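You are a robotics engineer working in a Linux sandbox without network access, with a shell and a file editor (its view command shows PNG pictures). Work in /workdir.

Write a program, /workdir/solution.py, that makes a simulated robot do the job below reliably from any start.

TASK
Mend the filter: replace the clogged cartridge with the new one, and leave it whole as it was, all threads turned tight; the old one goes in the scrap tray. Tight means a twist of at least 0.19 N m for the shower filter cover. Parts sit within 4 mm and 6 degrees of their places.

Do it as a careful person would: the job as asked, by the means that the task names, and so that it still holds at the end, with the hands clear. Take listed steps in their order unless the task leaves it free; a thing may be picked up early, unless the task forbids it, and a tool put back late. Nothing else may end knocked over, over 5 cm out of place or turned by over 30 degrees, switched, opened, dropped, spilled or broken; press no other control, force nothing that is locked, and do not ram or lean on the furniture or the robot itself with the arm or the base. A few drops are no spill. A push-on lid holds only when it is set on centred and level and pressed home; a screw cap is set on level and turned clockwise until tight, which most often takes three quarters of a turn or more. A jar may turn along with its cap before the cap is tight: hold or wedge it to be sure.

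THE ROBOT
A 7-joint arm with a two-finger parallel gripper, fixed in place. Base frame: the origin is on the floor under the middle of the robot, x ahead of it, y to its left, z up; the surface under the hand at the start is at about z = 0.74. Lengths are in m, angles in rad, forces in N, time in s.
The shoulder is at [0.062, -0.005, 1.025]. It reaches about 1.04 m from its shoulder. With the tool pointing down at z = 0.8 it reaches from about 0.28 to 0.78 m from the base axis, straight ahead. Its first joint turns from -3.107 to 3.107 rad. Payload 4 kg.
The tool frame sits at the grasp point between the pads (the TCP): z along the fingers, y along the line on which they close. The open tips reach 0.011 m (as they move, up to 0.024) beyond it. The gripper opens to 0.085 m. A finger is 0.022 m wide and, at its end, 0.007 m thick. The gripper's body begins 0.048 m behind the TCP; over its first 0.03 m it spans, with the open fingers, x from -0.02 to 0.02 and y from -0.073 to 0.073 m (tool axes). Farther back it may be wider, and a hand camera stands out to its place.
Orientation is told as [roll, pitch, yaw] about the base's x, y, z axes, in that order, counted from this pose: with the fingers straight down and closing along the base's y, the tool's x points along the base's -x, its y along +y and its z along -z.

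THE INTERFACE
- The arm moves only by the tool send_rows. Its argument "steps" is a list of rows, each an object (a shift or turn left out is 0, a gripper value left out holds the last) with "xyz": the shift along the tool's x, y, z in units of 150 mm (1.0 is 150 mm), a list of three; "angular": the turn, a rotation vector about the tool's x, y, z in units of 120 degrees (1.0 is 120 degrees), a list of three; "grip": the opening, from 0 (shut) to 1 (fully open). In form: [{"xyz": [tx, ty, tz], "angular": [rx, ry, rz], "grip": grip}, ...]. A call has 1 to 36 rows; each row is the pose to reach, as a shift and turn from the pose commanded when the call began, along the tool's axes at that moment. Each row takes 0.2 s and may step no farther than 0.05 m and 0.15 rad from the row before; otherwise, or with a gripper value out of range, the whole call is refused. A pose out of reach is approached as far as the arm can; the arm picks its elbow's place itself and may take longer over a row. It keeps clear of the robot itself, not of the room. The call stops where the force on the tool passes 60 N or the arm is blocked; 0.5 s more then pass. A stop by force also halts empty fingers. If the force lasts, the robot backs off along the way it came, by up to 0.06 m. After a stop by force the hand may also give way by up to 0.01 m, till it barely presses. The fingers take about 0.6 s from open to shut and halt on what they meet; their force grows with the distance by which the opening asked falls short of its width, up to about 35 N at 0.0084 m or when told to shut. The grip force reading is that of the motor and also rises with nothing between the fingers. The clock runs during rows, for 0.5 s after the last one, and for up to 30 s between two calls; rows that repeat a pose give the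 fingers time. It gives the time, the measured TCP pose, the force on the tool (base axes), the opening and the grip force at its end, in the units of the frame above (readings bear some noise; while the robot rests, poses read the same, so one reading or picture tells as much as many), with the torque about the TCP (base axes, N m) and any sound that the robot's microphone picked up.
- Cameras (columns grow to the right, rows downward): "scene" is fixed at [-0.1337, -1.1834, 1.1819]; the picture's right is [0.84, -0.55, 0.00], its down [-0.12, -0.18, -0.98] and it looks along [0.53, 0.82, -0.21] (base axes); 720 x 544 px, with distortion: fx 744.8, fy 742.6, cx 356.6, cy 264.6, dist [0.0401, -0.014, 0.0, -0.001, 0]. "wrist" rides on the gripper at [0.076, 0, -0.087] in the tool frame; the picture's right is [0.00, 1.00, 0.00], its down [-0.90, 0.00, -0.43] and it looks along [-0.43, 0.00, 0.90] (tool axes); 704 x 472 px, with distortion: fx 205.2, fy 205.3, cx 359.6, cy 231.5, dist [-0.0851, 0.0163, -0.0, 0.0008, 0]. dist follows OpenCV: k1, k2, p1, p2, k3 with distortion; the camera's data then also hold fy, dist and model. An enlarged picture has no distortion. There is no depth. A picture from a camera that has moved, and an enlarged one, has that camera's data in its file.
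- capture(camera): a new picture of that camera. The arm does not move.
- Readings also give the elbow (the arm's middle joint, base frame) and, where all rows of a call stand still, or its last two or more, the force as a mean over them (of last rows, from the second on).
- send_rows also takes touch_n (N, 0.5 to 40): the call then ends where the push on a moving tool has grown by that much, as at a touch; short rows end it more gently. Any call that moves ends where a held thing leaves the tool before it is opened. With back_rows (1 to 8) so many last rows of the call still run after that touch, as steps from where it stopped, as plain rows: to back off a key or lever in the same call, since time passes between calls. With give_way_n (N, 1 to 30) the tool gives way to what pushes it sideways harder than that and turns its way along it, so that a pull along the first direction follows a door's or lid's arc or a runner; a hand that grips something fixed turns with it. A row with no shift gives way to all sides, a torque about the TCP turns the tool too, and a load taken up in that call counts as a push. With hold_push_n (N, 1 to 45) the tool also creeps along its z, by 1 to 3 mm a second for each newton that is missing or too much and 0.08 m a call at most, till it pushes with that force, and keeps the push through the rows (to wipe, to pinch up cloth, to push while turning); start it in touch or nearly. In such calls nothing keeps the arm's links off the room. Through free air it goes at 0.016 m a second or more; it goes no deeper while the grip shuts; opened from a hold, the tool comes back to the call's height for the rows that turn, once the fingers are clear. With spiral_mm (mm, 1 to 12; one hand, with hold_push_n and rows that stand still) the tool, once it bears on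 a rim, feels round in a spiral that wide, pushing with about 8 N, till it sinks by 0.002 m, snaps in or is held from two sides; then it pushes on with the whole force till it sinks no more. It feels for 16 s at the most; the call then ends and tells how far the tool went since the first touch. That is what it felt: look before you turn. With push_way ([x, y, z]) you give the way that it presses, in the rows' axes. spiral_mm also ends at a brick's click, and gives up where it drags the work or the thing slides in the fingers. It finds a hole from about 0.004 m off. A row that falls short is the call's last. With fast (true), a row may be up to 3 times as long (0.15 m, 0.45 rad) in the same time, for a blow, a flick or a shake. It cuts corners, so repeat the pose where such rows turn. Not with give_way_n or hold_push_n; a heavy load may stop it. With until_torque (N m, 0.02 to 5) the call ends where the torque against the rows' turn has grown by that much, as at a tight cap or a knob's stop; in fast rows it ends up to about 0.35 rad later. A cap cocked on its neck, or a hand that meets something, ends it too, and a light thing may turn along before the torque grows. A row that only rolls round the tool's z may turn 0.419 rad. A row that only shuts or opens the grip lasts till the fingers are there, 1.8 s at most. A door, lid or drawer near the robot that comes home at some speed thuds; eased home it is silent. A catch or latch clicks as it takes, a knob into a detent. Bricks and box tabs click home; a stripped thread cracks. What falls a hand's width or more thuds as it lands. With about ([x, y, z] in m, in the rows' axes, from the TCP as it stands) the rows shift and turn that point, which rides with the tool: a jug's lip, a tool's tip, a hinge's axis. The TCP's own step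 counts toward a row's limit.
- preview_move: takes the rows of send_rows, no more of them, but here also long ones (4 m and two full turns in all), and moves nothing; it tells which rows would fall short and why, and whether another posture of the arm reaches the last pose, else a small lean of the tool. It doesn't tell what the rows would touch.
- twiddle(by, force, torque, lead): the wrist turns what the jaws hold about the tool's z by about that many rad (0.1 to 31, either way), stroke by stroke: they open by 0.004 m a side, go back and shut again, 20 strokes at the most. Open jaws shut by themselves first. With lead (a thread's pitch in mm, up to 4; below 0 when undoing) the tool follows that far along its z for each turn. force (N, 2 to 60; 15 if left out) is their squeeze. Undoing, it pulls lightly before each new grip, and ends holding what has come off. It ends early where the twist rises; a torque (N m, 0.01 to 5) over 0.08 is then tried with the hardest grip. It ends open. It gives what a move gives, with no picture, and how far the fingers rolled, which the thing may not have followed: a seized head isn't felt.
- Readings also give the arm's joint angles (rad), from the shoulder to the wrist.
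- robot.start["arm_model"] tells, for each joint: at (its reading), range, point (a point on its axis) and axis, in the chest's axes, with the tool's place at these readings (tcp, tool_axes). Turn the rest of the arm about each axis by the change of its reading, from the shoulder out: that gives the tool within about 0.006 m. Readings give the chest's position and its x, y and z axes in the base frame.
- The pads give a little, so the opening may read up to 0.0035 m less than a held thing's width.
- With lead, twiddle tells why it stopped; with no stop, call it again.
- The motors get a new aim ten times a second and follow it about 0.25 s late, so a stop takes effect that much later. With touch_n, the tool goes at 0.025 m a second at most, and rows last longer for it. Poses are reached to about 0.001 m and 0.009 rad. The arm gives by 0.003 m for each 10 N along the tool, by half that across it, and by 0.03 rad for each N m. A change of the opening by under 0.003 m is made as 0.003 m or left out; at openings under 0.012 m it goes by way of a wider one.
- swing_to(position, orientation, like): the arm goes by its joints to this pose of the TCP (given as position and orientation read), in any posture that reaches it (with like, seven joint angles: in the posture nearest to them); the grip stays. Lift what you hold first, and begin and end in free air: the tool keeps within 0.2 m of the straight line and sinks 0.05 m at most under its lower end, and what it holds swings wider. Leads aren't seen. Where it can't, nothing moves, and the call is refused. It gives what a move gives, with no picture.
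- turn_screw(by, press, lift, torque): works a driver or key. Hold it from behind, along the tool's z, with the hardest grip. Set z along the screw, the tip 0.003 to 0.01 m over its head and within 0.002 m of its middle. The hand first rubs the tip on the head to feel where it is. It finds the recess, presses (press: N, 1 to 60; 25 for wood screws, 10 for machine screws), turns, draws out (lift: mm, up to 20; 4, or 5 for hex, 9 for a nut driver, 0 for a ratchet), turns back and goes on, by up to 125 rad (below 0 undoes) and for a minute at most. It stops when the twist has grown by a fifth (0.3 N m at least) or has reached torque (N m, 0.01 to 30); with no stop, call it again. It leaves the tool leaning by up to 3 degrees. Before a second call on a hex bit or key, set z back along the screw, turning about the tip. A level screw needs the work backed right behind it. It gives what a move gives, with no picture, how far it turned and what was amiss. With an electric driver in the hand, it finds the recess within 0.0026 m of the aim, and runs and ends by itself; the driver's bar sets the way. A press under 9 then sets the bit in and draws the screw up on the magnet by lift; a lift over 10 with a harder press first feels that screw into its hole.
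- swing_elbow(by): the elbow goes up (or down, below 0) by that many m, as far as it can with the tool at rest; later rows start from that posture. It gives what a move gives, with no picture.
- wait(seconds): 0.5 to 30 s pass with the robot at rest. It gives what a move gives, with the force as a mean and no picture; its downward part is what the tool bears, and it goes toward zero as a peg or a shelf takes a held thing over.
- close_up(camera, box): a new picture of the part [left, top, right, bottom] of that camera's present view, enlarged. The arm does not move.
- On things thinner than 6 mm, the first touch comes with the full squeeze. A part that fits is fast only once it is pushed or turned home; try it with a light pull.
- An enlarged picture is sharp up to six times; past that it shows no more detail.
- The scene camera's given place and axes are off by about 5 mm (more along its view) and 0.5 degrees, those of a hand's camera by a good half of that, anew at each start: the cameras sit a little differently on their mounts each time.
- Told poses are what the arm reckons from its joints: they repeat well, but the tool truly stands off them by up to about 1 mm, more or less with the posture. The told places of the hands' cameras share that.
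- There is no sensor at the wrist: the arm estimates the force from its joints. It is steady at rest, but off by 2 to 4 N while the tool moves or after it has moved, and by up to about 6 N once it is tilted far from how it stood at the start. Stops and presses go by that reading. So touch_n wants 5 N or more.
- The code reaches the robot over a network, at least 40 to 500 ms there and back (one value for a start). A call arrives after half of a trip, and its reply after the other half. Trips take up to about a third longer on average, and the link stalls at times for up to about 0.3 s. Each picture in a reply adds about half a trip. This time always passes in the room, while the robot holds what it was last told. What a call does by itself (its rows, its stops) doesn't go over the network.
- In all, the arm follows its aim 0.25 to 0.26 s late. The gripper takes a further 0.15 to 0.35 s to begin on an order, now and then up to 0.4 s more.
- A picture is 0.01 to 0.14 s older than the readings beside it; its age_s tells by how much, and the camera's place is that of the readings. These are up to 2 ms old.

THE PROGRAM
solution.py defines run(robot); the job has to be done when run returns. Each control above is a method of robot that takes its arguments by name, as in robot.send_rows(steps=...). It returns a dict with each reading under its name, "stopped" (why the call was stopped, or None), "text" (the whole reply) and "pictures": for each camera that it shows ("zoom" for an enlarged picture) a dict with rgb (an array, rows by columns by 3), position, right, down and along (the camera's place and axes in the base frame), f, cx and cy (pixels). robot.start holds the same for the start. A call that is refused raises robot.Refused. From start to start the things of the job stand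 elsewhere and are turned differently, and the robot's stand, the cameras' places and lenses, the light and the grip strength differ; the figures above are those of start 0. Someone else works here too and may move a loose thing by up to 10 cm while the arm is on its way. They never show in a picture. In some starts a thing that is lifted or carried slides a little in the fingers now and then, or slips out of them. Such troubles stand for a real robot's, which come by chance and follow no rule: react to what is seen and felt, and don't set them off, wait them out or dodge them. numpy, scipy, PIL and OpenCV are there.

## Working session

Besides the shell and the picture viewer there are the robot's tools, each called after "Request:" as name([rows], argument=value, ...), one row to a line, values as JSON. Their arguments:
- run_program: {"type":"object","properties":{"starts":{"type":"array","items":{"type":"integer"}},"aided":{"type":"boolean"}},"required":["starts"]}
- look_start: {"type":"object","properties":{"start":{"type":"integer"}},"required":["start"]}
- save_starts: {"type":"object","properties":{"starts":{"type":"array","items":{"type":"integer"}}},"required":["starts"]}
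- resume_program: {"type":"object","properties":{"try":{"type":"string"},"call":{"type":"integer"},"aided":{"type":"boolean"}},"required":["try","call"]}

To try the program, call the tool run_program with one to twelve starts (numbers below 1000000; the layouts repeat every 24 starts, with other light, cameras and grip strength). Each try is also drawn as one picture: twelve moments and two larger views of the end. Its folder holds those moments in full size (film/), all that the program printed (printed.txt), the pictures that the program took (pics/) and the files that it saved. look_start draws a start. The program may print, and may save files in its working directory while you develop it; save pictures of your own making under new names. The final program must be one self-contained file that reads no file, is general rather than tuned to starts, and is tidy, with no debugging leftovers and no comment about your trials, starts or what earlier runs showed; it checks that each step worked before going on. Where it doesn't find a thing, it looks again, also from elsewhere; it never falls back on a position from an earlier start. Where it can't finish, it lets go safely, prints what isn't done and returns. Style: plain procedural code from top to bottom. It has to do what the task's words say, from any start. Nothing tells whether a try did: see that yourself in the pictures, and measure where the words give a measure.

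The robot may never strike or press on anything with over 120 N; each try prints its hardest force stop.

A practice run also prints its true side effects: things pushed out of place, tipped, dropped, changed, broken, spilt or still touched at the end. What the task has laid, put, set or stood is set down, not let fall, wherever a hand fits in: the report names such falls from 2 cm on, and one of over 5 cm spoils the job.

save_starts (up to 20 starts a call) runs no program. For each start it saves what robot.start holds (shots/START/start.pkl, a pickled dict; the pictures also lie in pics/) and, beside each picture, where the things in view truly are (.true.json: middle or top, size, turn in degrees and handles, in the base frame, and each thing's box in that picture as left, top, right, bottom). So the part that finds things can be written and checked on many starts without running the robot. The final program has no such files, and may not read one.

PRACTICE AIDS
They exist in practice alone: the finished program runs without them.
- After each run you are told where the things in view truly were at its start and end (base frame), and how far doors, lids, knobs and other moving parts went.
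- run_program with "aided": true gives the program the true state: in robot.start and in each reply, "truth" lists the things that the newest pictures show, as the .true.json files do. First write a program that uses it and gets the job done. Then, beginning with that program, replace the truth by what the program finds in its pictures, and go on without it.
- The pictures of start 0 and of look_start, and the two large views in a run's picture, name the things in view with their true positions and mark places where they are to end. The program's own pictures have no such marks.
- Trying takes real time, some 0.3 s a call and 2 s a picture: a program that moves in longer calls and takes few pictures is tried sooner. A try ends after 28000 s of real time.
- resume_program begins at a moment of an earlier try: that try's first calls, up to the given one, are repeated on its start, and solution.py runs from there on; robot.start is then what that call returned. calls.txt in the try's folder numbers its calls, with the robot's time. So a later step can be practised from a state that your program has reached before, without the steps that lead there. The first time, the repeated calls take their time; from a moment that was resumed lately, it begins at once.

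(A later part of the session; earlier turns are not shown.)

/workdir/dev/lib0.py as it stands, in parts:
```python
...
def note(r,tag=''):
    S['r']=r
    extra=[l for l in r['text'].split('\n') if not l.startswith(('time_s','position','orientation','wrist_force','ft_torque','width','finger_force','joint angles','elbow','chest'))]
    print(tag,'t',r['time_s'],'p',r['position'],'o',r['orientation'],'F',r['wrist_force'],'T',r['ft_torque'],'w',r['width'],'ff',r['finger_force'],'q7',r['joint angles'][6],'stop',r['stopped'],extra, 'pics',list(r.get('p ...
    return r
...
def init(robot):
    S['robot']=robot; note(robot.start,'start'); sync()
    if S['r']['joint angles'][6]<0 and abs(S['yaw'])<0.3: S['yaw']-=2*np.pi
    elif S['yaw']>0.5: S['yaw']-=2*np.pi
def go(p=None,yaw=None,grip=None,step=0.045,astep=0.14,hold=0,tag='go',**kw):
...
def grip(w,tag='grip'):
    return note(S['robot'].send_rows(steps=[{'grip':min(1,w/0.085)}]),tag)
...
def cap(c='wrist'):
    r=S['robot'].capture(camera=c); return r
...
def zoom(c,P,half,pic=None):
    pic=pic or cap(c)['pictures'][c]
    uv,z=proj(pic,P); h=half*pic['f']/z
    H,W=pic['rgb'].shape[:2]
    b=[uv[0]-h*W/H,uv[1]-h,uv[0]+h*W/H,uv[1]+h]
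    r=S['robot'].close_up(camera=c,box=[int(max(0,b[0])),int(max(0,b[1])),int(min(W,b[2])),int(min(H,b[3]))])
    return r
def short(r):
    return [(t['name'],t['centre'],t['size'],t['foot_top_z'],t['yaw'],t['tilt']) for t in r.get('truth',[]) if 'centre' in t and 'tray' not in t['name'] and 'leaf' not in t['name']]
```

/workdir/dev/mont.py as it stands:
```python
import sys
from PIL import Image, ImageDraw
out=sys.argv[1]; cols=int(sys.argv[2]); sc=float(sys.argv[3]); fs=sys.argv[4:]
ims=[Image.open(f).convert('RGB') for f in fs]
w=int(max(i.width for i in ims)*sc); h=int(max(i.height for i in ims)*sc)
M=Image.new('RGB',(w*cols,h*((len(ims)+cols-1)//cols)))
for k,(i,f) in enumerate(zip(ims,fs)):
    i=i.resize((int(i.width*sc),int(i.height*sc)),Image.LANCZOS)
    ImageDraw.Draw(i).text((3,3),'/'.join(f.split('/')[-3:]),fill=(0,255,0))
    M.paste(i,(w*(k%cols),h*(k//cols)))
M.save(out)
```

Request:
resume_program(try="004_start0", call=85, aided=true)

```text
start 0: the program ran to its end; ended at 211 s after 19 calls; force stops 0; side effects: none; picture: runs/005_start0/film.png
truly, at the start (base frame, m): new cartridge middle [0.517, -0.099, 0.773], turned 66.0 degrees; shower filter cover middle [0.615, -0.05, 0.827], turned -90.0 degrees; scrap tray top [0.62, 0.27, 0.744], turned -90.0 degrees; scrap tray middle [0.62, 0.27, 0.755], turned -90.0 degrees
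truly, at the end (base frame, m): new cartridge middle [0.517, -0.099, 0.773], turned 66.0 degrees; sediment pad middle [0.615, -0.05, 0.836], turned -87.0 degrees; shower filter cover middle [0.561, 0.1, 0.782], turned 31.0 degrees; clogged cartridge middle [0.615, -0.05, 0.805], turned -87.0 degrees; shower filter housing middle [0.615, -0.05, 0.772], turned -87.0 degrees; leaflet middle [0.738, -0.337, 0.873], turned -92.0 degrees; scrap tray middle [0.62, 0.27, 0.755], turned -90.0 degrees
7] T [-0.17, -0.34, 0.15] w 0.0439 ff 34.6 q7 1.347 stop stopped in row 10: the force on the tool changed by as much as was asked; the commanded pose now lies on the row's line, as far along as the tool got ["joints allow a turn about the tool's z of: [5.236, -2.443]", "stopped in row 10: the force on the tool changed by as much as was asked; the commanded pose now lies on the row's line, as far along as the tool got"] pics []
[('new cartridge', [0.517, -0.099, 0.773], [0.054, 0.054, 0.067], [0.74, 0.807], 66.0, 0), ('sediment pad', [0.615, -0.05, 0.836], [0.048, 0.046, 0.01], [0.831, 0.841], -87.0, 0), ('shower filter cover', [0.561, 0.1, 0.782], [0.076, 0.074, 0.083], [0.74, 0.823], 31.0, 0), ('clogged cartridge', [0.615, -0.05, 0.805], [0.054, 0.054, 0.067], [0.772, 0.839], -87.0, 0), ('shower filter housing', [0.615, -0.05, 0.772], [0.075, 0.073, 0.052], [0.746, 0.798], -87.0, 0)]
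grip t 205.6 p [0.5611, 0.1002, 0.828] o [0.0, -0.005, -1.576] F [-0.4, 0.6, 0.3] T [-0.17, -0.35, 0.16] w 0.0599 ff 0.1 q7 1.347 stop None ['mean force: [-0.41, 0.61, 0.41]', "joints allow a turn about the tool's z of: [5.236, -2.443]"] pics []
go t 207.5 p [0.5596, 0.1003, 0.9504] o [0.002, -0.005, -1.576] F [1.3, 0.2, 0.1] T [-0.05, 0.07, -0.06] w 0.0599 ff 0.0 q7 1.346 stop None ["joints allow a turn about the tool's z of: [5.236, -2.443]"] pics []
go t 209.4 p [0.6153, -0.0703, 0.9201] o [0.0, -0.002, -1.574] F [-0.5, 1.7, 0.4] T [-0.24, -0.06, -0.03] w 0.0848 ff 0.0 q7 1.686 stop None ["joints allow a turn about the tool's z of: [5.411, -1.92]"] pics []
[('new cartridge', [0.517, -0.099, 0.773], [0.054, 0.054, 0.067], [0.74, 0.807], 66.0, 0), ('sediment pad', [0.615, -0.05, 0.836], [0.048, 0.046, 0.01], [0.831, 0.841], -87.0, 0), ('shower filter cover', [0.561, 0.1, 0.782], [0.076, 0.074, 0.083], [0.74, 0.823], 31.0, 0), ('clogged cartridge', [0.615, -0.05, 0.805], [0.054, 0.054, 0.067], [0.772, 0.839], -87.0, 0), ('shower filter housing', [0.615, -0.05, 0.772], [0.075, 0.073, 0.052], [0.746, 0.798], -87.0, 0)]
[('new cartridge', [0.517, -0.099, 0.773], [0.054, 0.054, 0.067], [0.74, 0.807], 66.0, 0), ('sediment pad', [0.615, -0.05, 0.836], [0.048, 0.046, 0.01], [0.831, 0.841], -87.0, 0), ('shower filter cover', [0.561, 0.1, 0.782], [0.076, 0.074, 0.083], [0.74, 0.823], 31.0, 0), ('clogged cartridge', [0.615, -0.05, 0.805], [0.054, 0.054, 0.067], [0.772, 0.839], -87.0, 0), ('shower filter housing', [0.615, -0.05, 0.772], [0.075, 0.073, 0.052], [0.746, 0.798], -87.0, 0)]
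```

```bash
cd /workdir; cat > dev/pr.sh <<'E'
#!/bin/bash
sed 's/"joints allow[^"]*"//; s/the commanded pose now.*//; s/pics \[\]//' $1/printed.txt | cut -c1-${2:-200}
E
chmod +x dev/pr.sh; dev/pr.sh runs/005_start0 | grep -v '^\['; python3 dev/mont.py pics/m.png 2 1 runs/005_start0/pics/*zoom.png; tail -3 runs/005_start0/calls.txt
```

```text
start t 187.4 p [0.6152, -0.0498, 0.8851] o [-0.006, 0.004, -2.615] F [1.0, -0.1, -0.3] T [0.01, -0.04, -0.15] w 0.0547 ff 0.0 q7 0.766 stop None ['5.11 times; it has an f, cx and cy of its own'] pics
go t 189.9 p [0.6148, -0.0495, 0.8803] o [0.002, -0.005, -1.574] F [1.2, -0.4, -0.4] T [0.15, 0.11, -0.12] w 0.0547 ff 0.0 q7 1.658 stop None [] 
grip t 191.8 p [0.6152, -0.0498, 0.8801] o [0.0, -0.005, -1.576] F [1.2, -0.1, 0.3] T [-0.12, 0.23, -0.08] w 0.0439 ff 35.1 q7 1.656 stop None ['mean force: [1.03, -0.08, 0.24]', ] 
go t 193.3 p [0.6154, -0.0498, 0.8908] o [0.0, -0.005, -1.576] F [0.0, -0.1, -2.0] T [0.1, -0.03, -0.06] w 0.0439 ff 34.8 q7 1.655 stop None [] 
go t 195.4 p [0.6151, -0.0496, 0.9602] o [0.0, -0.005, -1.576] F [0.3, 0.0, -1.9] T [-0.07, -0.1, -0.04] w 0.0439 ff 34.8 q7 1.653 stop None [] 
go t 199.3 p [0.5602, 0.1012, 0.9594] o [0.001, -0.007, -1.574] F [-0.5, -0.1, -0.2] T [0.15, -0.11, 0.16] w 0.0439 ff 34.6 q7 1.358 stop None [] 
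go t 201.2 p [0.5609, 0.0999, 0.8392] o [0.002, -0.005, -1.576] F [-0.3, 0.8, 0.1] T [-0.34, -0.06, -0.02] w 0.0439 ff 34.3 q7 1.349 stop None [] 
go t 203.9 p [0.561, 0.1002, 0.8279] o [0.0, -0.005, -1.576] F [-0.7, 0.6, 0.7] T [-0.17, -0.34, 0.15] w 0.0439 ff 34.6 q7 1.347 stop stopped in row 10: the force on the tool changed by as much as was
grip t 205.6 p [0.5611, 0.1002, 0.828] o [0.0, -0.005, -1.576] F [-0.4, 0.6, 0.3] T [-0.17, -0.35, 0.16] w 0.0599 ff 0.1 q7 1.347 stop None ['mean force: [-0.41, 0.61, 0.41]', ] 
go t 207.5 p [0.5596, 0.1003, 0.9504] o [0.002, -0.005, -1.576] F [1.3, 0.2, 0.1] T [-0.05, 0.07, -0.06] w 0.0599 ff 0.0 q7 1.346 stop None [] 
go t 209.4 p [0.6153, -0.0703, 0.9201] o [0.0, -0.002, -1.574] F [-0.5, 1.7, 0.4] T [-0.24, -0.06, -0.03] w 0.0848 ff 0.0 q7 1.686 stop None [] 
102 210.0 s close_up
103 210.4 s capture
104 210.8 s close_up
```

View /workdir/pics/m.png

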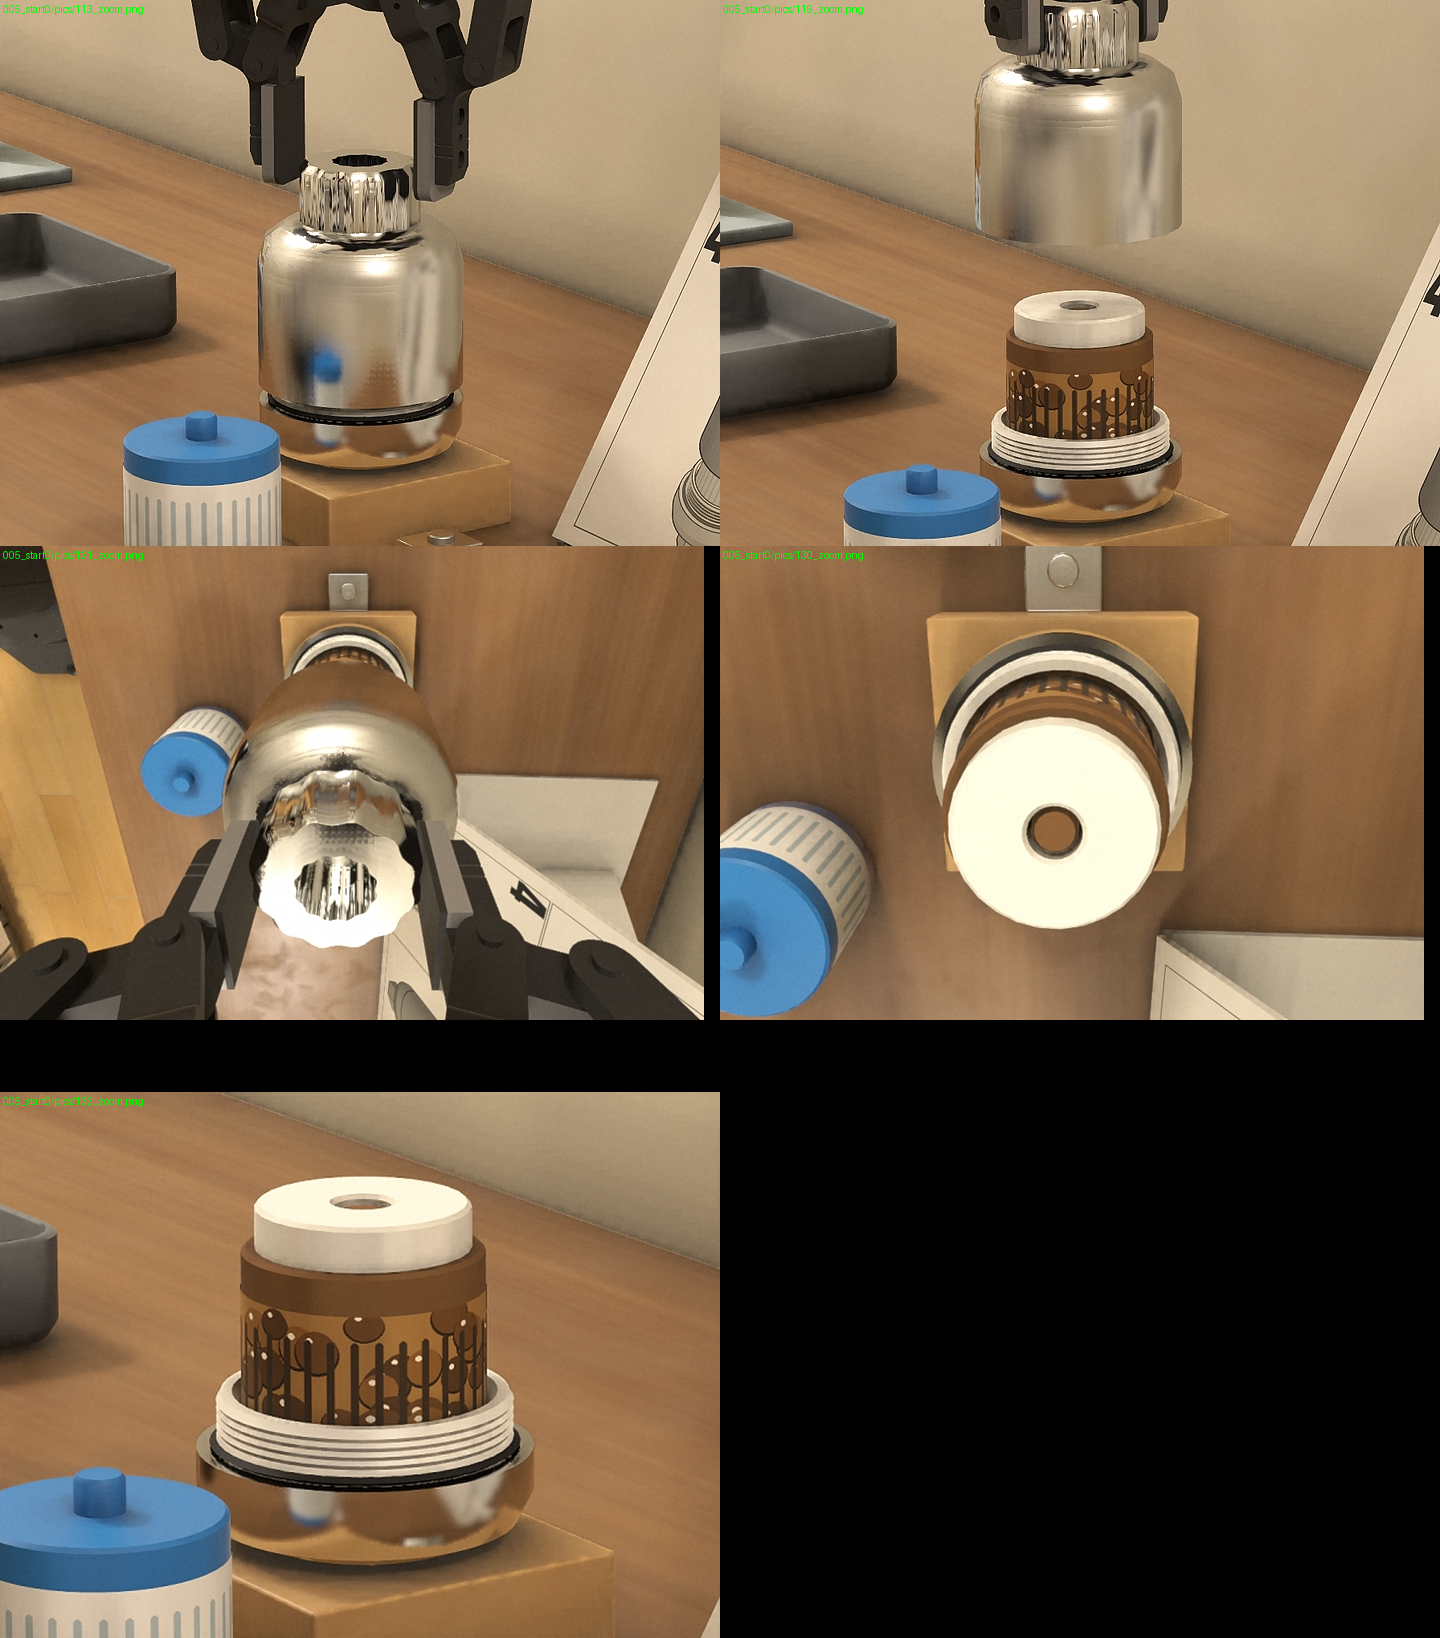

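```bash
cd /workdir; cat runs/005_start0/pics/130_zoom.json; echo; cat runs/005_start0/pics/129_wrist.json; cat > dev/e4.py <<'E'
def show(P,h=0.06):
    r=zoom('scene',P,h); print('   ',[s[:2]+s[3:] for s in short(r)])
def run(robot):
    init(robot)
    c=np.array([0.615,-0.05])
    go([c[0],c[1],0.88],grip=0.06/0.085)
    go([c[0],c[1],0.854],step=0.01)
    for w in (0.05,0.047,0.044,0.04,0):
        grip(w)
    show([c[0],c[1],0.83])
    go([c[0],c[1],0.88],step=0.005)
    zoom('wrist',[c[0],c[1],0.865],0.045)
    show([c[0],c[1],0.83])
    s=[0.66,0.11]
    go([s[0],s[1],0.88]); go([s[0],s[1],0.775])
    go([s[0],s[1],0.755],step=0.003,touch_n=5)
    show([s[0],s[1],0.76])
    grip(0.06)
    go([s[0],s[1],0.9]); go([c[0],c[1],0.9],grip=0.07/0.085)
    zoom('wrist',[c[0],c[1],0.83],0.05)
    go([c[0],c[1],0.828],step=0.02)
    grip(0)
    show([c[0],c[1],0.82])
    go([c[0],c[1],0.87],step=0.005)
    zoom('wrist',[c[0],c[1],0.873],0.05)
    go([0.6,0.0,0.90]);go([0.62,0.27,0.90]); go([0.62,0.27,0.81]); go([0.62,0.27,0.79],step=0.003,touch_n=5)
    grip(0.07)
    go([0.62,0.27,0.92]); go([c[0],c[1]-0.076,0.87+0.05],grip=1)
    zoom('wrist',[c[0],c[1],0.79],0.05)
    show([c[0],c[1],0.78])
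E
cat dev/lib0.py dev/e4.py > solution.py
```

```text
{"position": [0.6149, 0.0063, 1.007], "right": [1.0, -0.005, 0.001], "down": [-0.0049, -0.9024, 0.431], "along": [-0.0012, -0.431, -0.9024], "f": 766.2, "cx": 354.9, "cy": 374.9, "age_s": 0.098}
{"position": [0.6151, 0.0061, 1.0072], "right": [1.0, -0.0052, 0.0013], "down": [-0.0053, -0.9025, 0.4308], "along": [-0.0011, -0.4308, -0.9025], "f": 205.2, "cx": 359.6, "cy": 231.5, "fy": 205.3, "dist": [-0.0851, 0.0163, -0.0, 0.0008, 0], "model": "radial", "age_s": 0.096}
```

Request:
resume_program(try="005_start0", call=104, aided=true)

```text
start 0: the program ran to its end; ended at 258 s after 42 calls; force stops 0; side effects: none; picture: runs/006_start0/film.png
truly, at the start (base frame, m): new cartridge middle [0.517, -0.099, 0.773], turned 66.0 degrees; shower filter cover middle [0.615, -0.05, 0.827], turned -90.0 degrees; scrap tray top [0.62, 0.27, 0.744], turned -90.0 degrees; scrap tray middle [0.62, 0.27, 0.755], turned -90.0 degrees
truly, at the end (base frame, m): new cartridge middle [0.517, -0.099, 0.773], turned 66.0 degrees; sediment pad middle [0.674, 0.113, 0.804], turned -91.0 degrees; shower filter cover middle [0.561, 0.1, 0.782], turned 31.0 degrees; clogged cartridge middle [0.674, 0.113, 0.773], turned -90.0 degrees; shower filter housing middle [0.615, -0.05, 0.772], turned -87.0 degrees; leaflet middle [0.738, -0.337, 0.873], turned -92.0 degrees; scrap tray middle [0.62, 0.27, 0.755], turned -90.0 degrees
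('sediment pad', [0.674, 0.113, 0.804], [0.799, 0.809], -91.0, 0), ('shower filter cover', [0.561, 0.1, 0.782], [0.74, 0.823], 31.0, 0), ('clogged cartridge', [0.674, 0.113, 0.773], [0.74, 0.807], -90.0, 0), ('shower filter housing', [0.615, -0.05, 0.772], [0.746, 0.798], -87.0, 0)]
go t 243.0 p [0.6146, -0.0502, 0.8705] o [0.002, 0.002, -1.574] F [0.1, 0.0, -0.2] T [0.03, -0.04, 0.05] w 0.0 ff 28.1 q7 1.639 stop None ["joints allow a turn about the tool's z of: [5.411, -2.094]", 'stops so far: 1'] pics []
go t 244.8 p [0.5997, -0.0008, 0.9005] o [0.003, -0.001, -1.574] F [0.4, -1.1, -0.7] T [0.12, -0.05, 0.08] w 0.0 ff 28.1 q7 1.545 stop None ["joints allow a turn about the tool's z of: [5.411, -2.094]", 'stops so far: 1'] pics []
go t 247.0 p [0.6206, 0.2701, 0.9007] o [0.002, -0.001, -1.574] F [0.2, -0.3, 0.2] T [0.06, 0.03, 0.15] w 0.0 ff 27.8 q7 1.101 stop None ["joints allow a turn about the tool's z of: [4.538, -2.269]", 'stops so far: 1'] pics []
go t 248.3 p [0.6196, 0.2694, 0.8106] o [0.001, 0.002, -1.574] F [-0.1, -0.2, -1.0] T [0.09, -0.22, 0.1] w 0.0 ff 27.4 q7 1.096 stop None ["joints allow a turn about the tool's z of: [4.712, -2.269]", 'stops so far: 1'] pics []
go t 250.4 p [0.6199, 0.2695, 0.7904] o [0.001, 0.002, -1.574] F [0.6, 0.1, 1.0] T [0.08, -0.09, 0.05] w 0.0 ff 28.1 q7 1.094 stop None ["joints allow a turn about the tool's z of: [4.712, -2.443]", 'stops so far: 1'] pics []
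grip t 252.3 p [0.6198, 0.2694, 0.7902] o [0.001, 0.002, -1.574] F [0.7, 0.2, 1.0] T [0.07, -0.07, 0.05] w 0.0707 ff 0.1 q7 1.094 stop None ['mean force: [0.68, 0.09, 1.0]', "joints allow a turn about the tool's z of: [4.712, -2.443]", 'stops so far: 1'] pics []
go t 253.7 p [0.6195, 0.2692, 0.9205] o [0.001, 0.002, -1.574] F [-0.3, 0.8, -0.6] T [-0.14, -0.29, -0.01] w 0.0707 ff 0.0 q7 1.11 stop None ["joints allow a turn about the tool's z of: [4.538, -2.269]", 'stops so far: 1'] pics []
go t 256.2 p [0.6149, -0.1268, 0.92] o [0.002, 0.005, -1.572] F [0.7, 1.9, 0.3] T [-0.33, 0.13, 0.01] w 0.0851 ff 0.0 q7 1.782 stop None ["joints allow a turn about the tool's z of: [5.411, -1.745]", 'stops so far: 1'] pics []
    [('new cartridge', [0.517, -0.099, 0.773], [0.74, 0.807], 66.0, 0), ('sediment pad', [0.674, 0.113, 0.804], [0.799, 0.809], -91.0, 0), ('shower filter cover', [0.561, 0.1, 0.782], [0.74, 0.823], 31.0, 0), ('clogged cartridge', [0.674, 0.113, 0.773], [0.74, 0.807], -90.0, 0), ('shower filter housing', [0.615, -0.05, 0.772], [0.746, 0.798], -87.0, 0)]
```

```bash
cd /workdir; dev/pr.sh runs/006_start0 260 | sed "s/('new cartridge[^)]*), //; s/('shower filter cover[^)]*), //" | head -32; python3 dev/mont.py pics/m.png 3 0.8 $(ls runs/006_start0/pics/*zoom.png | tail -9); grep -n . runs/006_start0/calls.txt | sed -n 104,125p
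```

```text
start t 210.8 p [0.6155, -0.0701, 0.9203] o [0.0, -0.002, -1.574] F [0.2, 1.3, 0.7] T [-0.19, 0.02, -0.02] w 0.0848 ff 0.0 q7 1.686 stop None ['8.51 times; it has an f, cx and cy of its own'] pics ['zoom']
go t 212.6 p [0.6146, -0.0498, 0.8803] o [0.0, -0.002, -1.576] F [0.5, 0.4, 0.0] T [-0.09, 0.07, 0.04] w 0.0599 ff 0.0 q7 1.646 stop None [] 
go t 213.9 p [0.6144, -0.0495, 0.8539] o [-0.002, -0.002, -1.574] F [1.1, 0.5, 1.3] T [-0.21, -0.04, -0.02] w 0.0599 ff 0.0 q7 1.644 stop None [] 
grip t 215.2 p [0.6147, -0.0497, 0.8543] o [0.0, -0.002, -1.576] F [1.1, 0.7, 1.2] T [-0.24, -0.02, -0.02] w 0.05 ff 0.1 q7 1.644 stop None ['mean force: [1.13, 0.6, 1.28]', ] 
grip t 216.7 p [0.6147, -0.0497, 0.8543] o [0.0, -0.002, -1.576] F [1.2, 0.6, 1.1] T [-0.23, -0.02, -0.02] w 0.0468 ff 0.1 q7 1.644 stop None ['mean force: [1.12, 0.62, 1.24]', ] 
grip t 218.1 p [0.6147, -0.0497, 0.8544] o [0.0, -0.002, -1.574] F [1.1, 0.7, 1.0] T [-0.25, -0.04, 0.01] w 0.0464 ff 19.6 q7 1.644 stop None ['mean force: [1.16, 0.66, 1.15]', ] 
grip t 219.1 p [0.6147, -0.0497, 0.8544] o [0.0, -0.002, -1.574] F [1.2, 0.7, 1.2] T [-0.25, -0.02, 0.01] w 0.0464 ff 19.6 q7 1.644 stop None ['mean force: [1.19, 0.66, 1.14]', ] 
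grip t 220.5 p [0.6147, -0.0497, 0.8544] o [0.0, -0.002, -1.574] F [1.1, 0.7, 1.2] T [-0.24, -0.04, 0.01] w 0.0464 ff 33.3 q7 1.644 stop None ['mean force: [1.2, 0.69, 1.12]', ] 
    [('sediment pad', [0.614, -0.05, 0.836], [0.831, 0.841], -87.0, 0), ('clogged cartridge', [0.614, -0.05, 0.805], [0.772
go t 223.2 p [0.6142, -0.0497, 0.8797] o [-0.002, -0.002, -1.574] F [1.8, 0.9, -1.6] T [-0.18, 0.24, 0.02] w 0.0464 ff 33.8 q7 1.644 stop None [] 
    [('sediment pad', [0.614, -0.051, 0.861], [0.856, 0.866], -87.0, 0), ('clogged cartridge', [0.614, -0.051, 0.831], [0.7
go t 226.2 p [0.6595, 0.1102, 0.8797] o [-0.002, -0.005, -1.576] F [0.9, 0.4, -1.0] T [0.09, -0.02, -0.02] w 0.0464 ff 33.7 q7 1.381 stop None [] 
go t 228.0 p [0.674, 0.1141, 0.8212] o [0.01, 0.003, -1.574] F [0.6, 0.6, 1.1] T [-0.1, -0.26, -0.1] w 0.0455 ff 32.8 q7 1.375 stop stopped in row 3: the arm was blocked; the commanded pose is now the measured one [, 'stops so far: 1', 'stopped in row 3: the a
go t 229.4 p [0.6734, 0.1138, 0.8212] o [0.012, 0.003, -1.574] F [0.1, 0.5, 0.6] T [-0.14, -0.05, -0.07] w 0.0455 ff 32.6 q7 1.375 stop stopped in row 3: the force on the tool changed by as much as was asked; 
    [('sediment pad', [0.673, 0.113, 0.804], [0.799, 0.81], -91.0, 1), ('clogged cartridge', [0.674, 0.113, 0.774], [0.74, 
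grip t 231.5 p [0.6734, 0.1138, 0.8212] o [0.01, 0.003, -1.574] F [0.3, 0.3, 0.3] T [-0.16, -0.1, -0.04] w 0.0599 ff 0.0 q7 1.375 stop None ['mean force: [0.35, 0.33, 0.26]', , 'stops so far: 1'] 
go t 232.6 p [0.6595, 0.1096, 0.9006] o [0.002, 0.002, -1.574] F [-0.7, 1.1, 0.4] T [-0.07, -0.18, -0.04] w 0.0599 ff 0.0 q7 1.375 stop None [, 'stops so far: 1'] 
go t 234.9 p [0.6156, -0.0495, 0.9] o [0.002, 0.002, -1.574] F [0.1, 0.4, 0.0] T [-0.01, 0.07, 0.05] w 0.07 ff 0.0 q7 1.632 stop None [, 'stops so far: 1'] 
go t 237.9 p [0.6151, -0.0501, 0.8279] o [0.002, 0.002, -1.574] F [-0.1, 1.0, -0.2] T [-0.27, -0.04, 0.05] w 0.07 ff 0.0 q7 1.639 stop None [, 'stops so far: 1'] 
grip t 239.7 p [0.6152, -0.05, 0.8281] o [0.002, 0.002, -1.574] F [-0.1, 0.9, -0.3] T [-0.26, -0.05, 0.04] w 0.0 ff 27.6 q7 1.639 stop None ['mean force: [-0.07, 0.97, -0.29]', , 'stops so far: 1'] 
    [('sediment pad', [0.674, 0.113, 0.804], [0.799, 0.809], -91.0, 0), ('clogged cartridge', [0.674, 0.113, 0.773], [0.74,
go t 243.0 p [0.6146, -0.0502, 0.8705] o [0.002, 0.002, -1.574] F [0.1, 0.0, -0.2] T [0.03, -0.04, 0.05] w 0.0 ff 28.1 q7 1.639 stop None [, 'stops so far: 1'] 
go t 244.8 p [0.5997, -0.0008, 0.9005] o [0.003, -0.001, -1.574] F [0.4, -1.1, -0.7] T [0.12, -0.05, 0.08] w 0.0 ff 28.1 q7 1.545 stop None [, 'stops so far: 1'] 
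go t 247.0 p [0.6206, 0.2701, 0.9007] o [0.002, -0.001, -1.574] F [0.2, -0.3, 0.2] T [0.06, 0.03, 0.15] w 0.0 ff 27.8 q7 1.101 stop None [, 'stops so far: 1'] 
go t 248.3 p [0.6196, 0.2694, 0.8106] o [0.001, 0.002, -1.574] F [-0.1, -0.2, -1.0] T [0.09, -0.22, 0.1] w 0.0 ff 27.4 q7 1.096 stop None [, 'stops so far: 1'] 
go t 250.4 p [0.6199, 0.2695, 0.7904] o [0.001, 0.002, -1.574] F [0.6, 0.1, 1.0] T [0.08, -0.09, 0.05] w 0.0 ff 28.1 q7 1.094 stop None [, 'stops so far: 1'] 
grip t 252.3 p [0.6198, 0.2694, 0.7902] o [0.001, 0.002, -1.574] F [0.7, 0.2, 1.0] T [0.07, -0.07, 0.05] w 0.0707 ff 0.1 q7 1.094 stop None ['mean force: [0.68, 0.09, 1.0]', , 'stops so far: 1'] 
go t 253.7 p [0.6195, 0.2692, 0.9205] o [0.001, 0.002, -1.574] F [-0.3, 0.8, -0.6] T [-0.14, -0.29, -0.01] w 0.0707 ff 0.0 q7 1.11 stop None [, 'stops so far: 1'] 
go t 256.2 p [0.6149, -0.1268, 0.92] o [0.002, 0.005, -1.572] F [0.7, 1.9, 0.3] T [-0.33, 0.13, 0.01] w 0.0851 ff 0.0 q7 1.782 stop None [, 'stops so far: 1'] 
    [('sediment pad', [0.674, 0.113, 0.804], [0.799, 0.809], -91.0, 0), ('clogged cartridge', [0.674, 0.113, 0.773], [0.74,
104:104 210.8 s close_up
105:105 212.6 s send_rows
106:106 213.9 s send_rows
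107:107 215.2 s send_rows
108:108 216.7 s send_rows
109:109 218.1 s send_rows
110:110 219.1 s send_rows
111:111 220.5 s send_rows
112:112 220.7 s capture
113:113 221.1 s close_up
114:114 223.2 s send_rows
115:115 223.4 s capture
116:116 223.8 s close_up
117:117 224.2 s capture
118:118 224.5 s close_up
119:119 226.2 s send_rows
120:120 228.0 s send_rows
121:121 229.4 s send_rows
122:122 229.6 s capture
123:123 230.0 s close_up
124:124 231.5 s send_rows
125:125 232.6 s send_rows
```

View /workdir/pics/m.png

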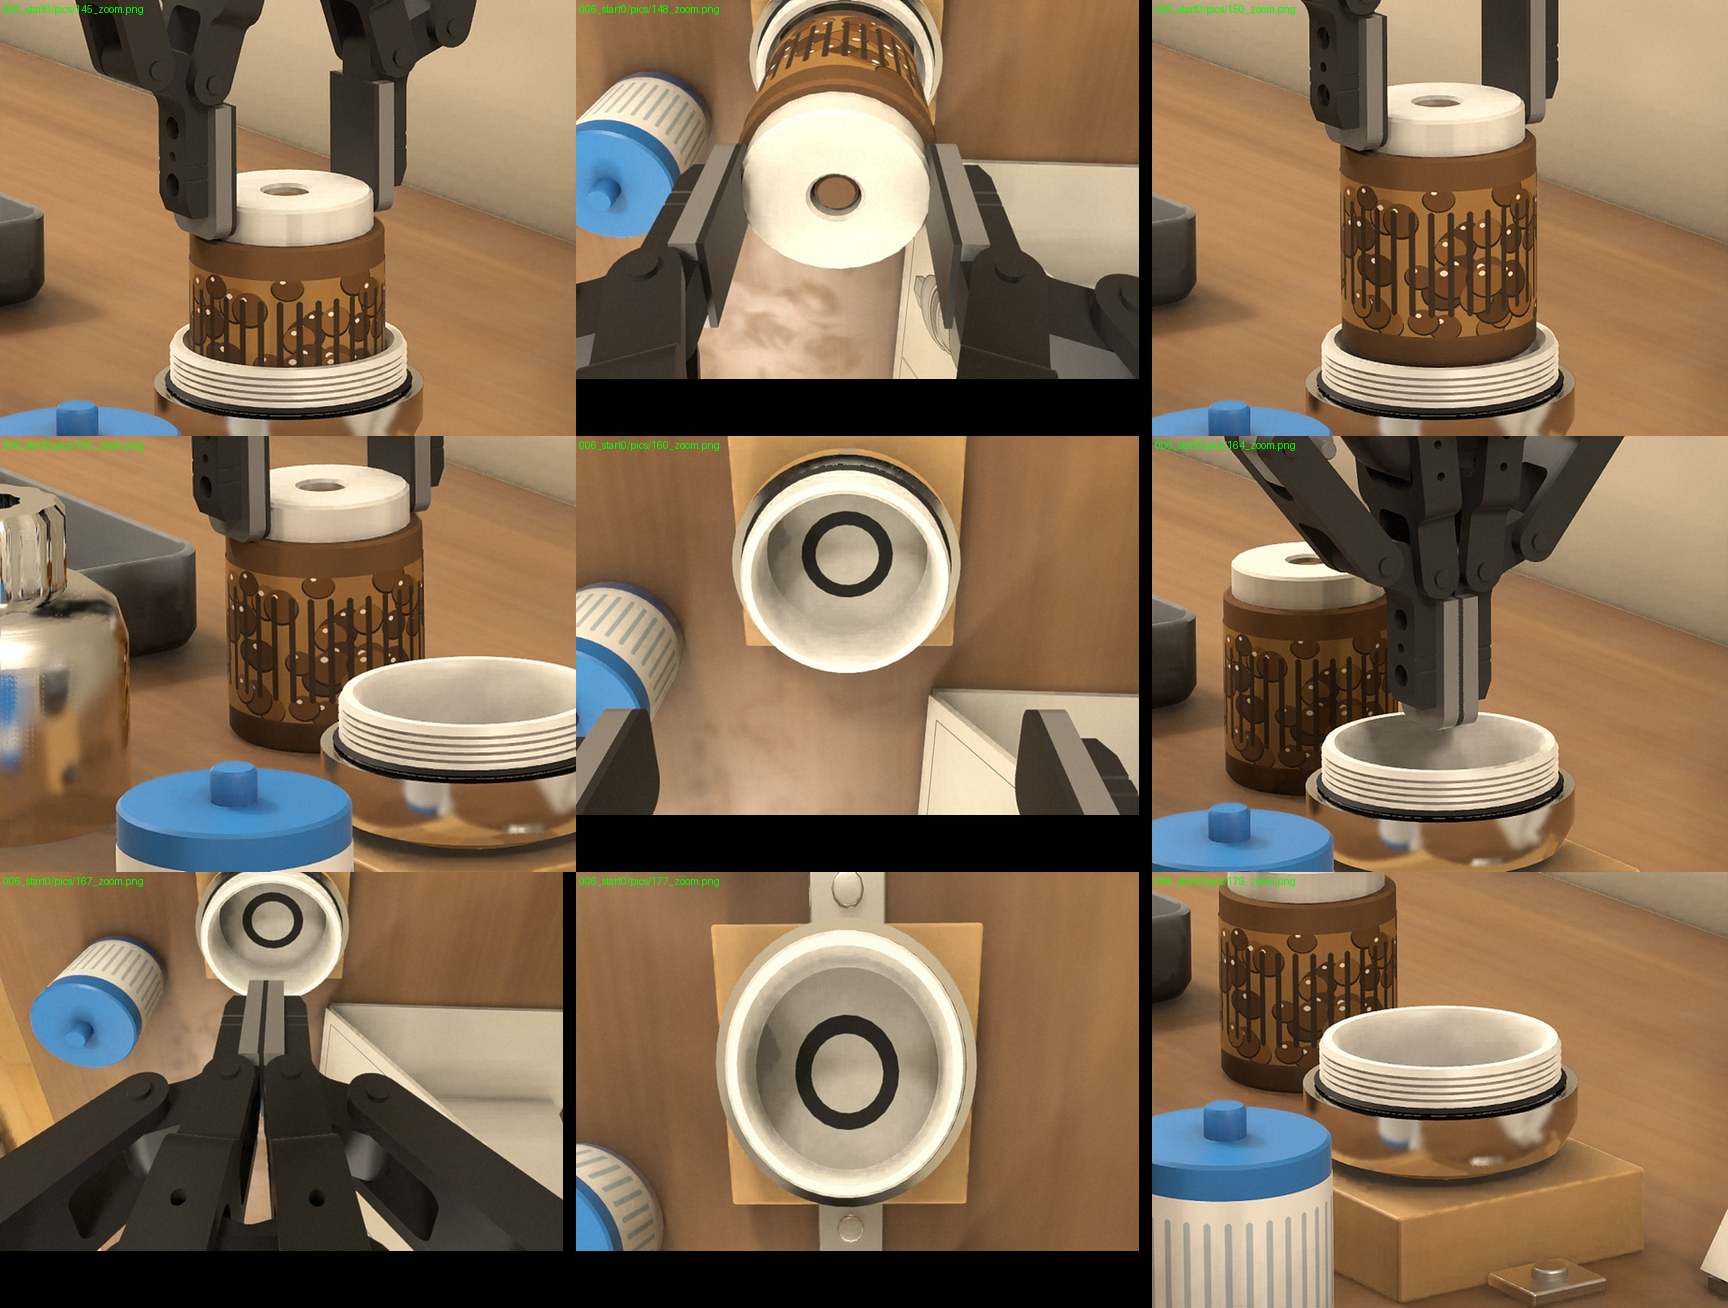

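```bash
cd /workdir; cat > dev/e5.py <<'E'
def tr(tag):
    r=cap('scene'); print('   ',tag,[(s[0][:7],s[1],s[4],s[5]) for s in short(r) if s[0][:3] in('sed','clo') or 'hous' in s[0]])
def run(robot):
    init(robot)
    c=np.array([0.615,-0.05])
    go([c[0],c[1],0.88],grip=0.06/0.085)
    go([c[0],c[1],0.856],step=0.01)
    grip(0.05); grip(0.045)
    tr('gripped')
    go(None,-np.pi/2+0.5,astep=0.05); tr('turned')
    go(None,-np.pi/2,astep=0.05); tr('back')
    for z in (0.858,0.860,0.863,0.867,0.872):
        go([c[0],c[1],z],step=0.001); tr('lift')
    zoom('scene',[c[0],c[1],0.83],0.045)
    note(robot.wait(seconds=5),'wait'); tr('waited')
    go(None,-np.pi/2+0.5,astep=0.14); tr('turned')
    go(None,-np.pi/2,astep=0.14); tr('back')
    grip(0.06); tr('open')
E
cat dev/lib0.py dev/e5.py > solution.py
```

```text
(no output)
```

Request:
resume_program(try="005_start0", call=104, aided=true)

```text
start 0: the program ran to its end; ended at 246 s after 29 calls; force stops 0; side effects: none; picture: runs/007_start0/film.png
truly, at the start (base frame, m): new cartridge middle [0.517, -0.099, 0.773], turned 66.0 degrees; shower filter cover middle [0.615, -0.05, 0.827], turned -90.0 degrees; scrap tray top [0.62, 0.27, 0.744], turned -90.0 degrees; scrap tray middle [0.62, 0.27, 0.755], turned -90.0 degrees
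truly, at the end (base frame, m): new cartridge middle [0.517, -0.099, 0.773], turned 66.0 degrees; sediment pad middle [0.615, -0.05, 0.836], turned -88.0 degrees; shower filter cover middle [0.561, 0.1, 0.782], turned 31.0 degrees; clogged cartridge middle [0.616, -0.05, 0.805], turned -81.0 degrees; shower filter housing middle [0.615, -0.05, 0.772], turned -88.0 degrees; leaflet middle [0.738, -0.337, 0.873], turned -92.0 degrees; scrap tray middle [0.62, 0.27, 0.755], turned -90.0 degrees
624] o [-0.002, 0.0, -1.569] F [0.5, 0.5, -2.2] T [-0.04, -0.06, 0.15] w 0.0455 ff 2.4 q7 1.655 stop None ["joints allow a turn about the tool's z of: [5.411, -2.094]"] pics []
    lift [('sedimen', [0.615, -0.051, 0.842], -90.0, 0), ('clogged', [0.616, -0.051, 0.812], -83.0, 0), ('shower ', [0.615, -0.05, 0.772], -88.0, 0)]
go t 230.6 p [0.6149, -0.0492, 0.8668] o [-0.002, -0.002, -1.567] F [0.1, 0.1, -2.0] T [0.19, -0.02, 0.06] w 0.0455 ff 2.7 q7 1.653 stop None ["joints allow a turn about the tool's z of: [5.411, -2.094]"] pics []
    lift [('sedimen', [0.615, -0.05, 0.847], -90.0, 0), ('clogged', [0.616, -0.05, 0.816], -83.0, 0), ('shower ', [0.615, -0.05, 0.772], -88.0, 0)]
go t 232.9 p [0.6149, -0.0493, 0.8717] o [0.0, -0.002, -1.569] F [0.1, 0.5, -1.3] T [0.01, 0.08, 0.04] w 0.0455 ff 2.2 q7 1.653 stop None ["joints allow a turn about the tool's z of: [5.411, -2.094]"] pics []
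    lift [('sedimen', [0.615, -0.05, 0.852], -90.0, 0), ('clogged', [0.616, -0.05, 0.821], -83.0, 0), ('shower ', [0.615, -0.05, 0.772], -88.0, 0)]
wait t 239.8 p [0.6148, -0.0492, 0.8714] o [-0.002, 0.0, -1.569] F [-0.2, 0.4, -1.2] T [0.03, 0.06, 0.04] w 0.0455 ff 2.4 q7 1.653 stop None ['mean force: [-0.08, 0.42, -1.29]'] pics []
    waited [('sedimen', [0.615, -0.05, 0.852], -90.0, 0), ('clogged', [0.615, -0.05, 0.821], -83.0, 0), ('shower ', [0.615, -0.05, 0.772], -88.0, 0)]
go t 241.7 p [0.6151, -0.0496, 0.8711] o [0.0, -0.002, -1.07] F [-0.3, -0.5, -2.3] T [-0.09, -0.07, 0.04] w 0.0455 ff 2.2 q7 2.073 stop None ["joints allow a turn about the tool's z of: [5.934, -1.571]"] pics []
    turned [('sedimen', [0.616, -0.05, 0.851], -61.0, 0), ('clogged', [0.616, -0.05, 0.821], -55.0, 0), ('shower ', [0.615, -0.05, 0.772], -88.0, 0)]
go t 243.6 p [0.6146, -0.0502, 0.8714] o [-0.002, 0.0, -1.571] F [-0.3, 0.1, -1.5] T [0.06, -0.07, 0.14] w 0.0455 ff 1.9 q7 1.642 stop None ["joints allow a turn about the tool's z of: [5.411, -2.094]"] pics []
    back [('sedimen', [0.614, -0.051, 0.852], -90.0, 0), ('clogged', [0.615, -0.051, 0.821], -83.0, 1), ('shower ', [0.615, -0.05, 0.772], -88.0, 0)]
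grip t 245.3 p [0.615, -0.0501, 0.8722] o [-0.002, 0.0, -1.567] F [0.5, -1.0, -0.5] T [0.18, 0.03, 0.22] w 0.0605 ff 0.0 q7 1.646 stop None ['mean force: [-0.08, -0.49, -0.68]', "joints allow a turn about the tool's z of: [5.411, -2.094]"] pics []
    open [('sedimen', [0.615, -0.05, 0.836], -88.0, 0), ('clogged', [0.616, -0.05, 0.805], -81.0, 0), ('shower ', [0.615, -0.05, 0.772], -88.0, 0)]
```

```bash
cd /workdir; dev/pr.sh $(ls -d runs/* | tail -1) 190
```

```text
start t 210.8 p [0.6155, -0.0701, 0.9203] o [0.0, -0.002, -1.574] F [0.2, 1.3, 0.7] T [-0.19, 0.02, -0.02] w 0.0848 ff 0.0 q7 1.686 stop None ['8.51 times; it has an f, cx and cy of its own'
go t 212.6 p [0.6146, -0.0498, 0.8803] o [0.0, -0.002, -1.576] F [0.5, 0.4, 0.0] T [-0.09, 0.07, 0.04] w 0.0599 ff 0.0 q7 1.646 stop None [] 
go t 214.0 p [0.6145, -0.0496, 0.8559] o [0.0, -0.002, -1.574] F [1.0, 0.6, 1.2] T [-0.18, -0.08, -0.02] w 0.0599 ff 0.0 q7 1.644 stop None [] 
grip t 215.4 p [0.6147, -0.0497, 0.8562] o [0.0, -0.002, -1.574] F [1.0, 0.8, 1.1] T [-0.21, -0.07, -0.02] w 0.05 ff 0.1 q7 1.644 stop None ['mean force: [1.02, 0.7, 1.17]', ] 
grip t 216.7 p [0.6147, -0.0497, 0.8562] o [-0.002, -0.002, -1.574] F [1.1, 0.6, 1.1] T [-0.2, -0.02, -0.03] w 0.0464 ff 4.4 q7 1.644 stop None ['mean force: [1.06, 0.65, 1.04]', ] 
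    gripped [('sedimen', [0.614, -0.05, 0.836], -87.0, 0), ('clogged', [0.614, -0.05, 0.805], -87.0, 0), ('shower ', [0.615, -0.05, 0.772], -87.0, 0)]
go t 220.0 p [0.6146, -0.0496, 0.8562] o [0.0, -0.003, -1.068] F [0.5, -0.1, 1.1] T [0.2, -0.1, 0.01] w 0.0455 ff 2.2 q7 2.066 stop None [] 
    turned [('sedimen', [0.615, -0.05, 0.836], -61.0, 0), ('clogged', [0.615, -0.049, 0.805], -64.0, 0), ('shower ', [0.615, -0.05, 0.772], -87.0, 0)]
go t 223.2 p [0.6145, -0.0499, 0.8559] o [-0.002, -0.002, -1.569] F [1.6, 1.2, 0.7] T [-0.22, 0.2, 0.08] w 0.0455 ff 2.0 q7 1.653 stop None [] 
    back [('sedimen', [0.614, -0.05, 0.836], -90.0, 0), ('clogged', [0.615, -0.051, 0.805], -83.0, 0), ('shower ', [0.615, -0.05, 0.772], -88.0, 0)]
go t 224.9 p [0.6149, -0.0503, 0.8571] o [-0.002, 0.0, -1.569] F [1.0, 1.0, -1.7] T [-0.23, 0.11, 0.05] w 0.0455 ff 2.3 q7 1.655 stop None [] 
    lift [('sedimen', [0.615, -0.051, 0.837], -90.0, 0), ('clogged', [0.616, -0.051, 0.807], -83.0, 0), ('shower ', [0.615, -0.05, 0.772], -88.0, 0)]
go t 226.6 p [0.6151, -0.0504, 0.8592] o [-0.002, 0.0, -1.569] F [0.9, 0.7, -2.1] T [-0.08, 0.0, 0.08] w 0.0455 ff 2.4 q7 1.655 stop None [] 
    lift [('sedimen', [0.615, -0.051, 0.839], -90.0, 0), ('clogged', [0.616, -0.051, 0.809], -83.0, 0), ('shower ', [0.615, -0.05, 0.772], -88.0, 0)]
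go t 228.5 p [0.6151, -0.0501, 0.8624] o [-0.002, 0.0, -1.569] F [0.5, 0.5, -2.2] T [-0.04, -0.06, 0.15] w 0.0455 ff 2.4 q7 1.655 stop None [] 
    lift [('sedimen', [0.615, -0.051, 0.842], -90.0, 0), ('clogged', [0.616, -0.051, 0.812], -83.0, 0), ('shower ', [0.615, -0.05, 0.772], -88.0, 0)]
go t 230.6 p [0.6149, -0.0492, 0.8668] o [-0.002, -0.002, -1.567] F [0.1, 0.1, -2.0] T [0.19, -0.02, 0.06] w 0.0455 ff 2.7 q7 1.653 stop None [] 
    lift [('sedimen', [0.615, -0.05, 0.847], -90.0, 0), ('clogged', [0.616, -0.05, 0.816], -83.0, 0), ('shower ', [0.615, -0.05, 0.772], -88.0, 0)]
go t 232.9 p [0.6149, -0.0493, 0.8717] o [0.0, -0.002, -1.569] F [0.1, 0.5, -1.3] T [0.01, 0.08, 0.04] w 0.0455 ff 2.2 q7 1.653 stop None [] 
    lift [('sedimen', [0.615, -0.05, 0.852], -90.0, 0), ('clogged', [0.616, -0.05, 0.821], -83.0, 0), ('shower ', [0.615, -0.05, 0.772], -88.0, 0)]
wait t 239.8 p [0.6148, -0.0492, 0.8714] o [-0.002, 0.0, -1.569] F [-0.2, 0.4, -1.2] T [0.03, 0.06, 0.04] w 0.0455 ff 2.4 q7 1.653 stop None ['mean force: [-0.08, 0.42, -1.29]'] 
    waited [('sedimen', [0.615, -0.05, 0.852], -90.0, 0), ('clogged', [0.615, -0.05, 0.821], -83.0, 0), ('shower ', [0.615, -0.05, 0.772], -88.0, 0)]
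go t 241.7 p [0.6151, -0.0496, 0.8711] o [0.0, -0.002, -1.07] F [-0.3, -0.5, -2.3] T [-0.09, -0.07, 0.04] w 0.0455 ff 2.2 q7 2.073 stop None [] 
    turned [('sedimen', [0.616, -0.05, 0.851], -61.0, 0), ('clogged', [0.616, -0.05, 0.821], -55.0, 0), ('shower ', [0.615, -0.05, 0.772], -88.0, 0)]
go t 243.6 p [0.6146, -0.0502, 0.8714] o [-0.002, 0.0, -1.571] F [-0.3, 0.1, -1.5] T [0.06, -0.07, 0.14] w 0.0455 ff 1.9 q7 1.642 stop None [] 
    back [('sedimen', [0.614, -0.051, 0.852], -90.0, 0), ('clogged', [0.615, -0.051, 0.821], -83.0, 1), ('shower ', [0.615, -0.05, 0.772], -88.0, 0)]
grip t 245.3 p [0.615, -0.0501, 0.8722] o [-0.002, 0.0, -1.567] F [0.5, -1.0, -0.5] T [0.18, 0.03, 0.22] w 0.0605 ff 0.0 q7 1.646 stop None ['mean force: [-0.08, -0.49, -0.68]', ] 
    open [('sedimen', [0.615, -0.05, 0.836], -88.0, 0), ('clogged', [0.616, -0.05, 0.805], -81.0, 0), ('shower ', [0.615, -0.05, 0.772], -88.0, 0)]
```

```bash
cd /workdir; cat > dev/e5.py <<'E'
def tr(tag):
    r=cap('scene'); print('   ',tag,[(s[0][:7],s[1],s[4],s[5]) for s in short(r) if s[0][:3] in('sed','clo') or 'hous' in s[0]])
def run(robot):
    init(robot)
    c=np.array([0.615,-0.05])
    go([c[0],c[1],0.88],grip=0.06/0.085)
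    go([c[0],c[1],0.855],step=0.01)
    grip(0)
    tr('gripped')
    for dx in (0.001,0.002,0.003,0.004,0.005,0.006,0.007,0.008,0.009):
        r=go([c[0]+dx,c[1],0.855],hold=2); tr('side')
        if abs(r['wrist_force'][0])>6: break
    zoom('scene',[c[0],c[1],0.81],0.05)
    for z in (0.856,0.857,0.858,0.859,0.860,0.862,0.864,0.867,0.872):
        go([c[0]+dx,c[1],z],step=0.001,hold=2); tr('lift')
    zoom('scene',[c[0],c[1],0.81],0.05)
E
cat dev/lib0.py dev/e5.py > solution.py
```

```text
(no output)
```

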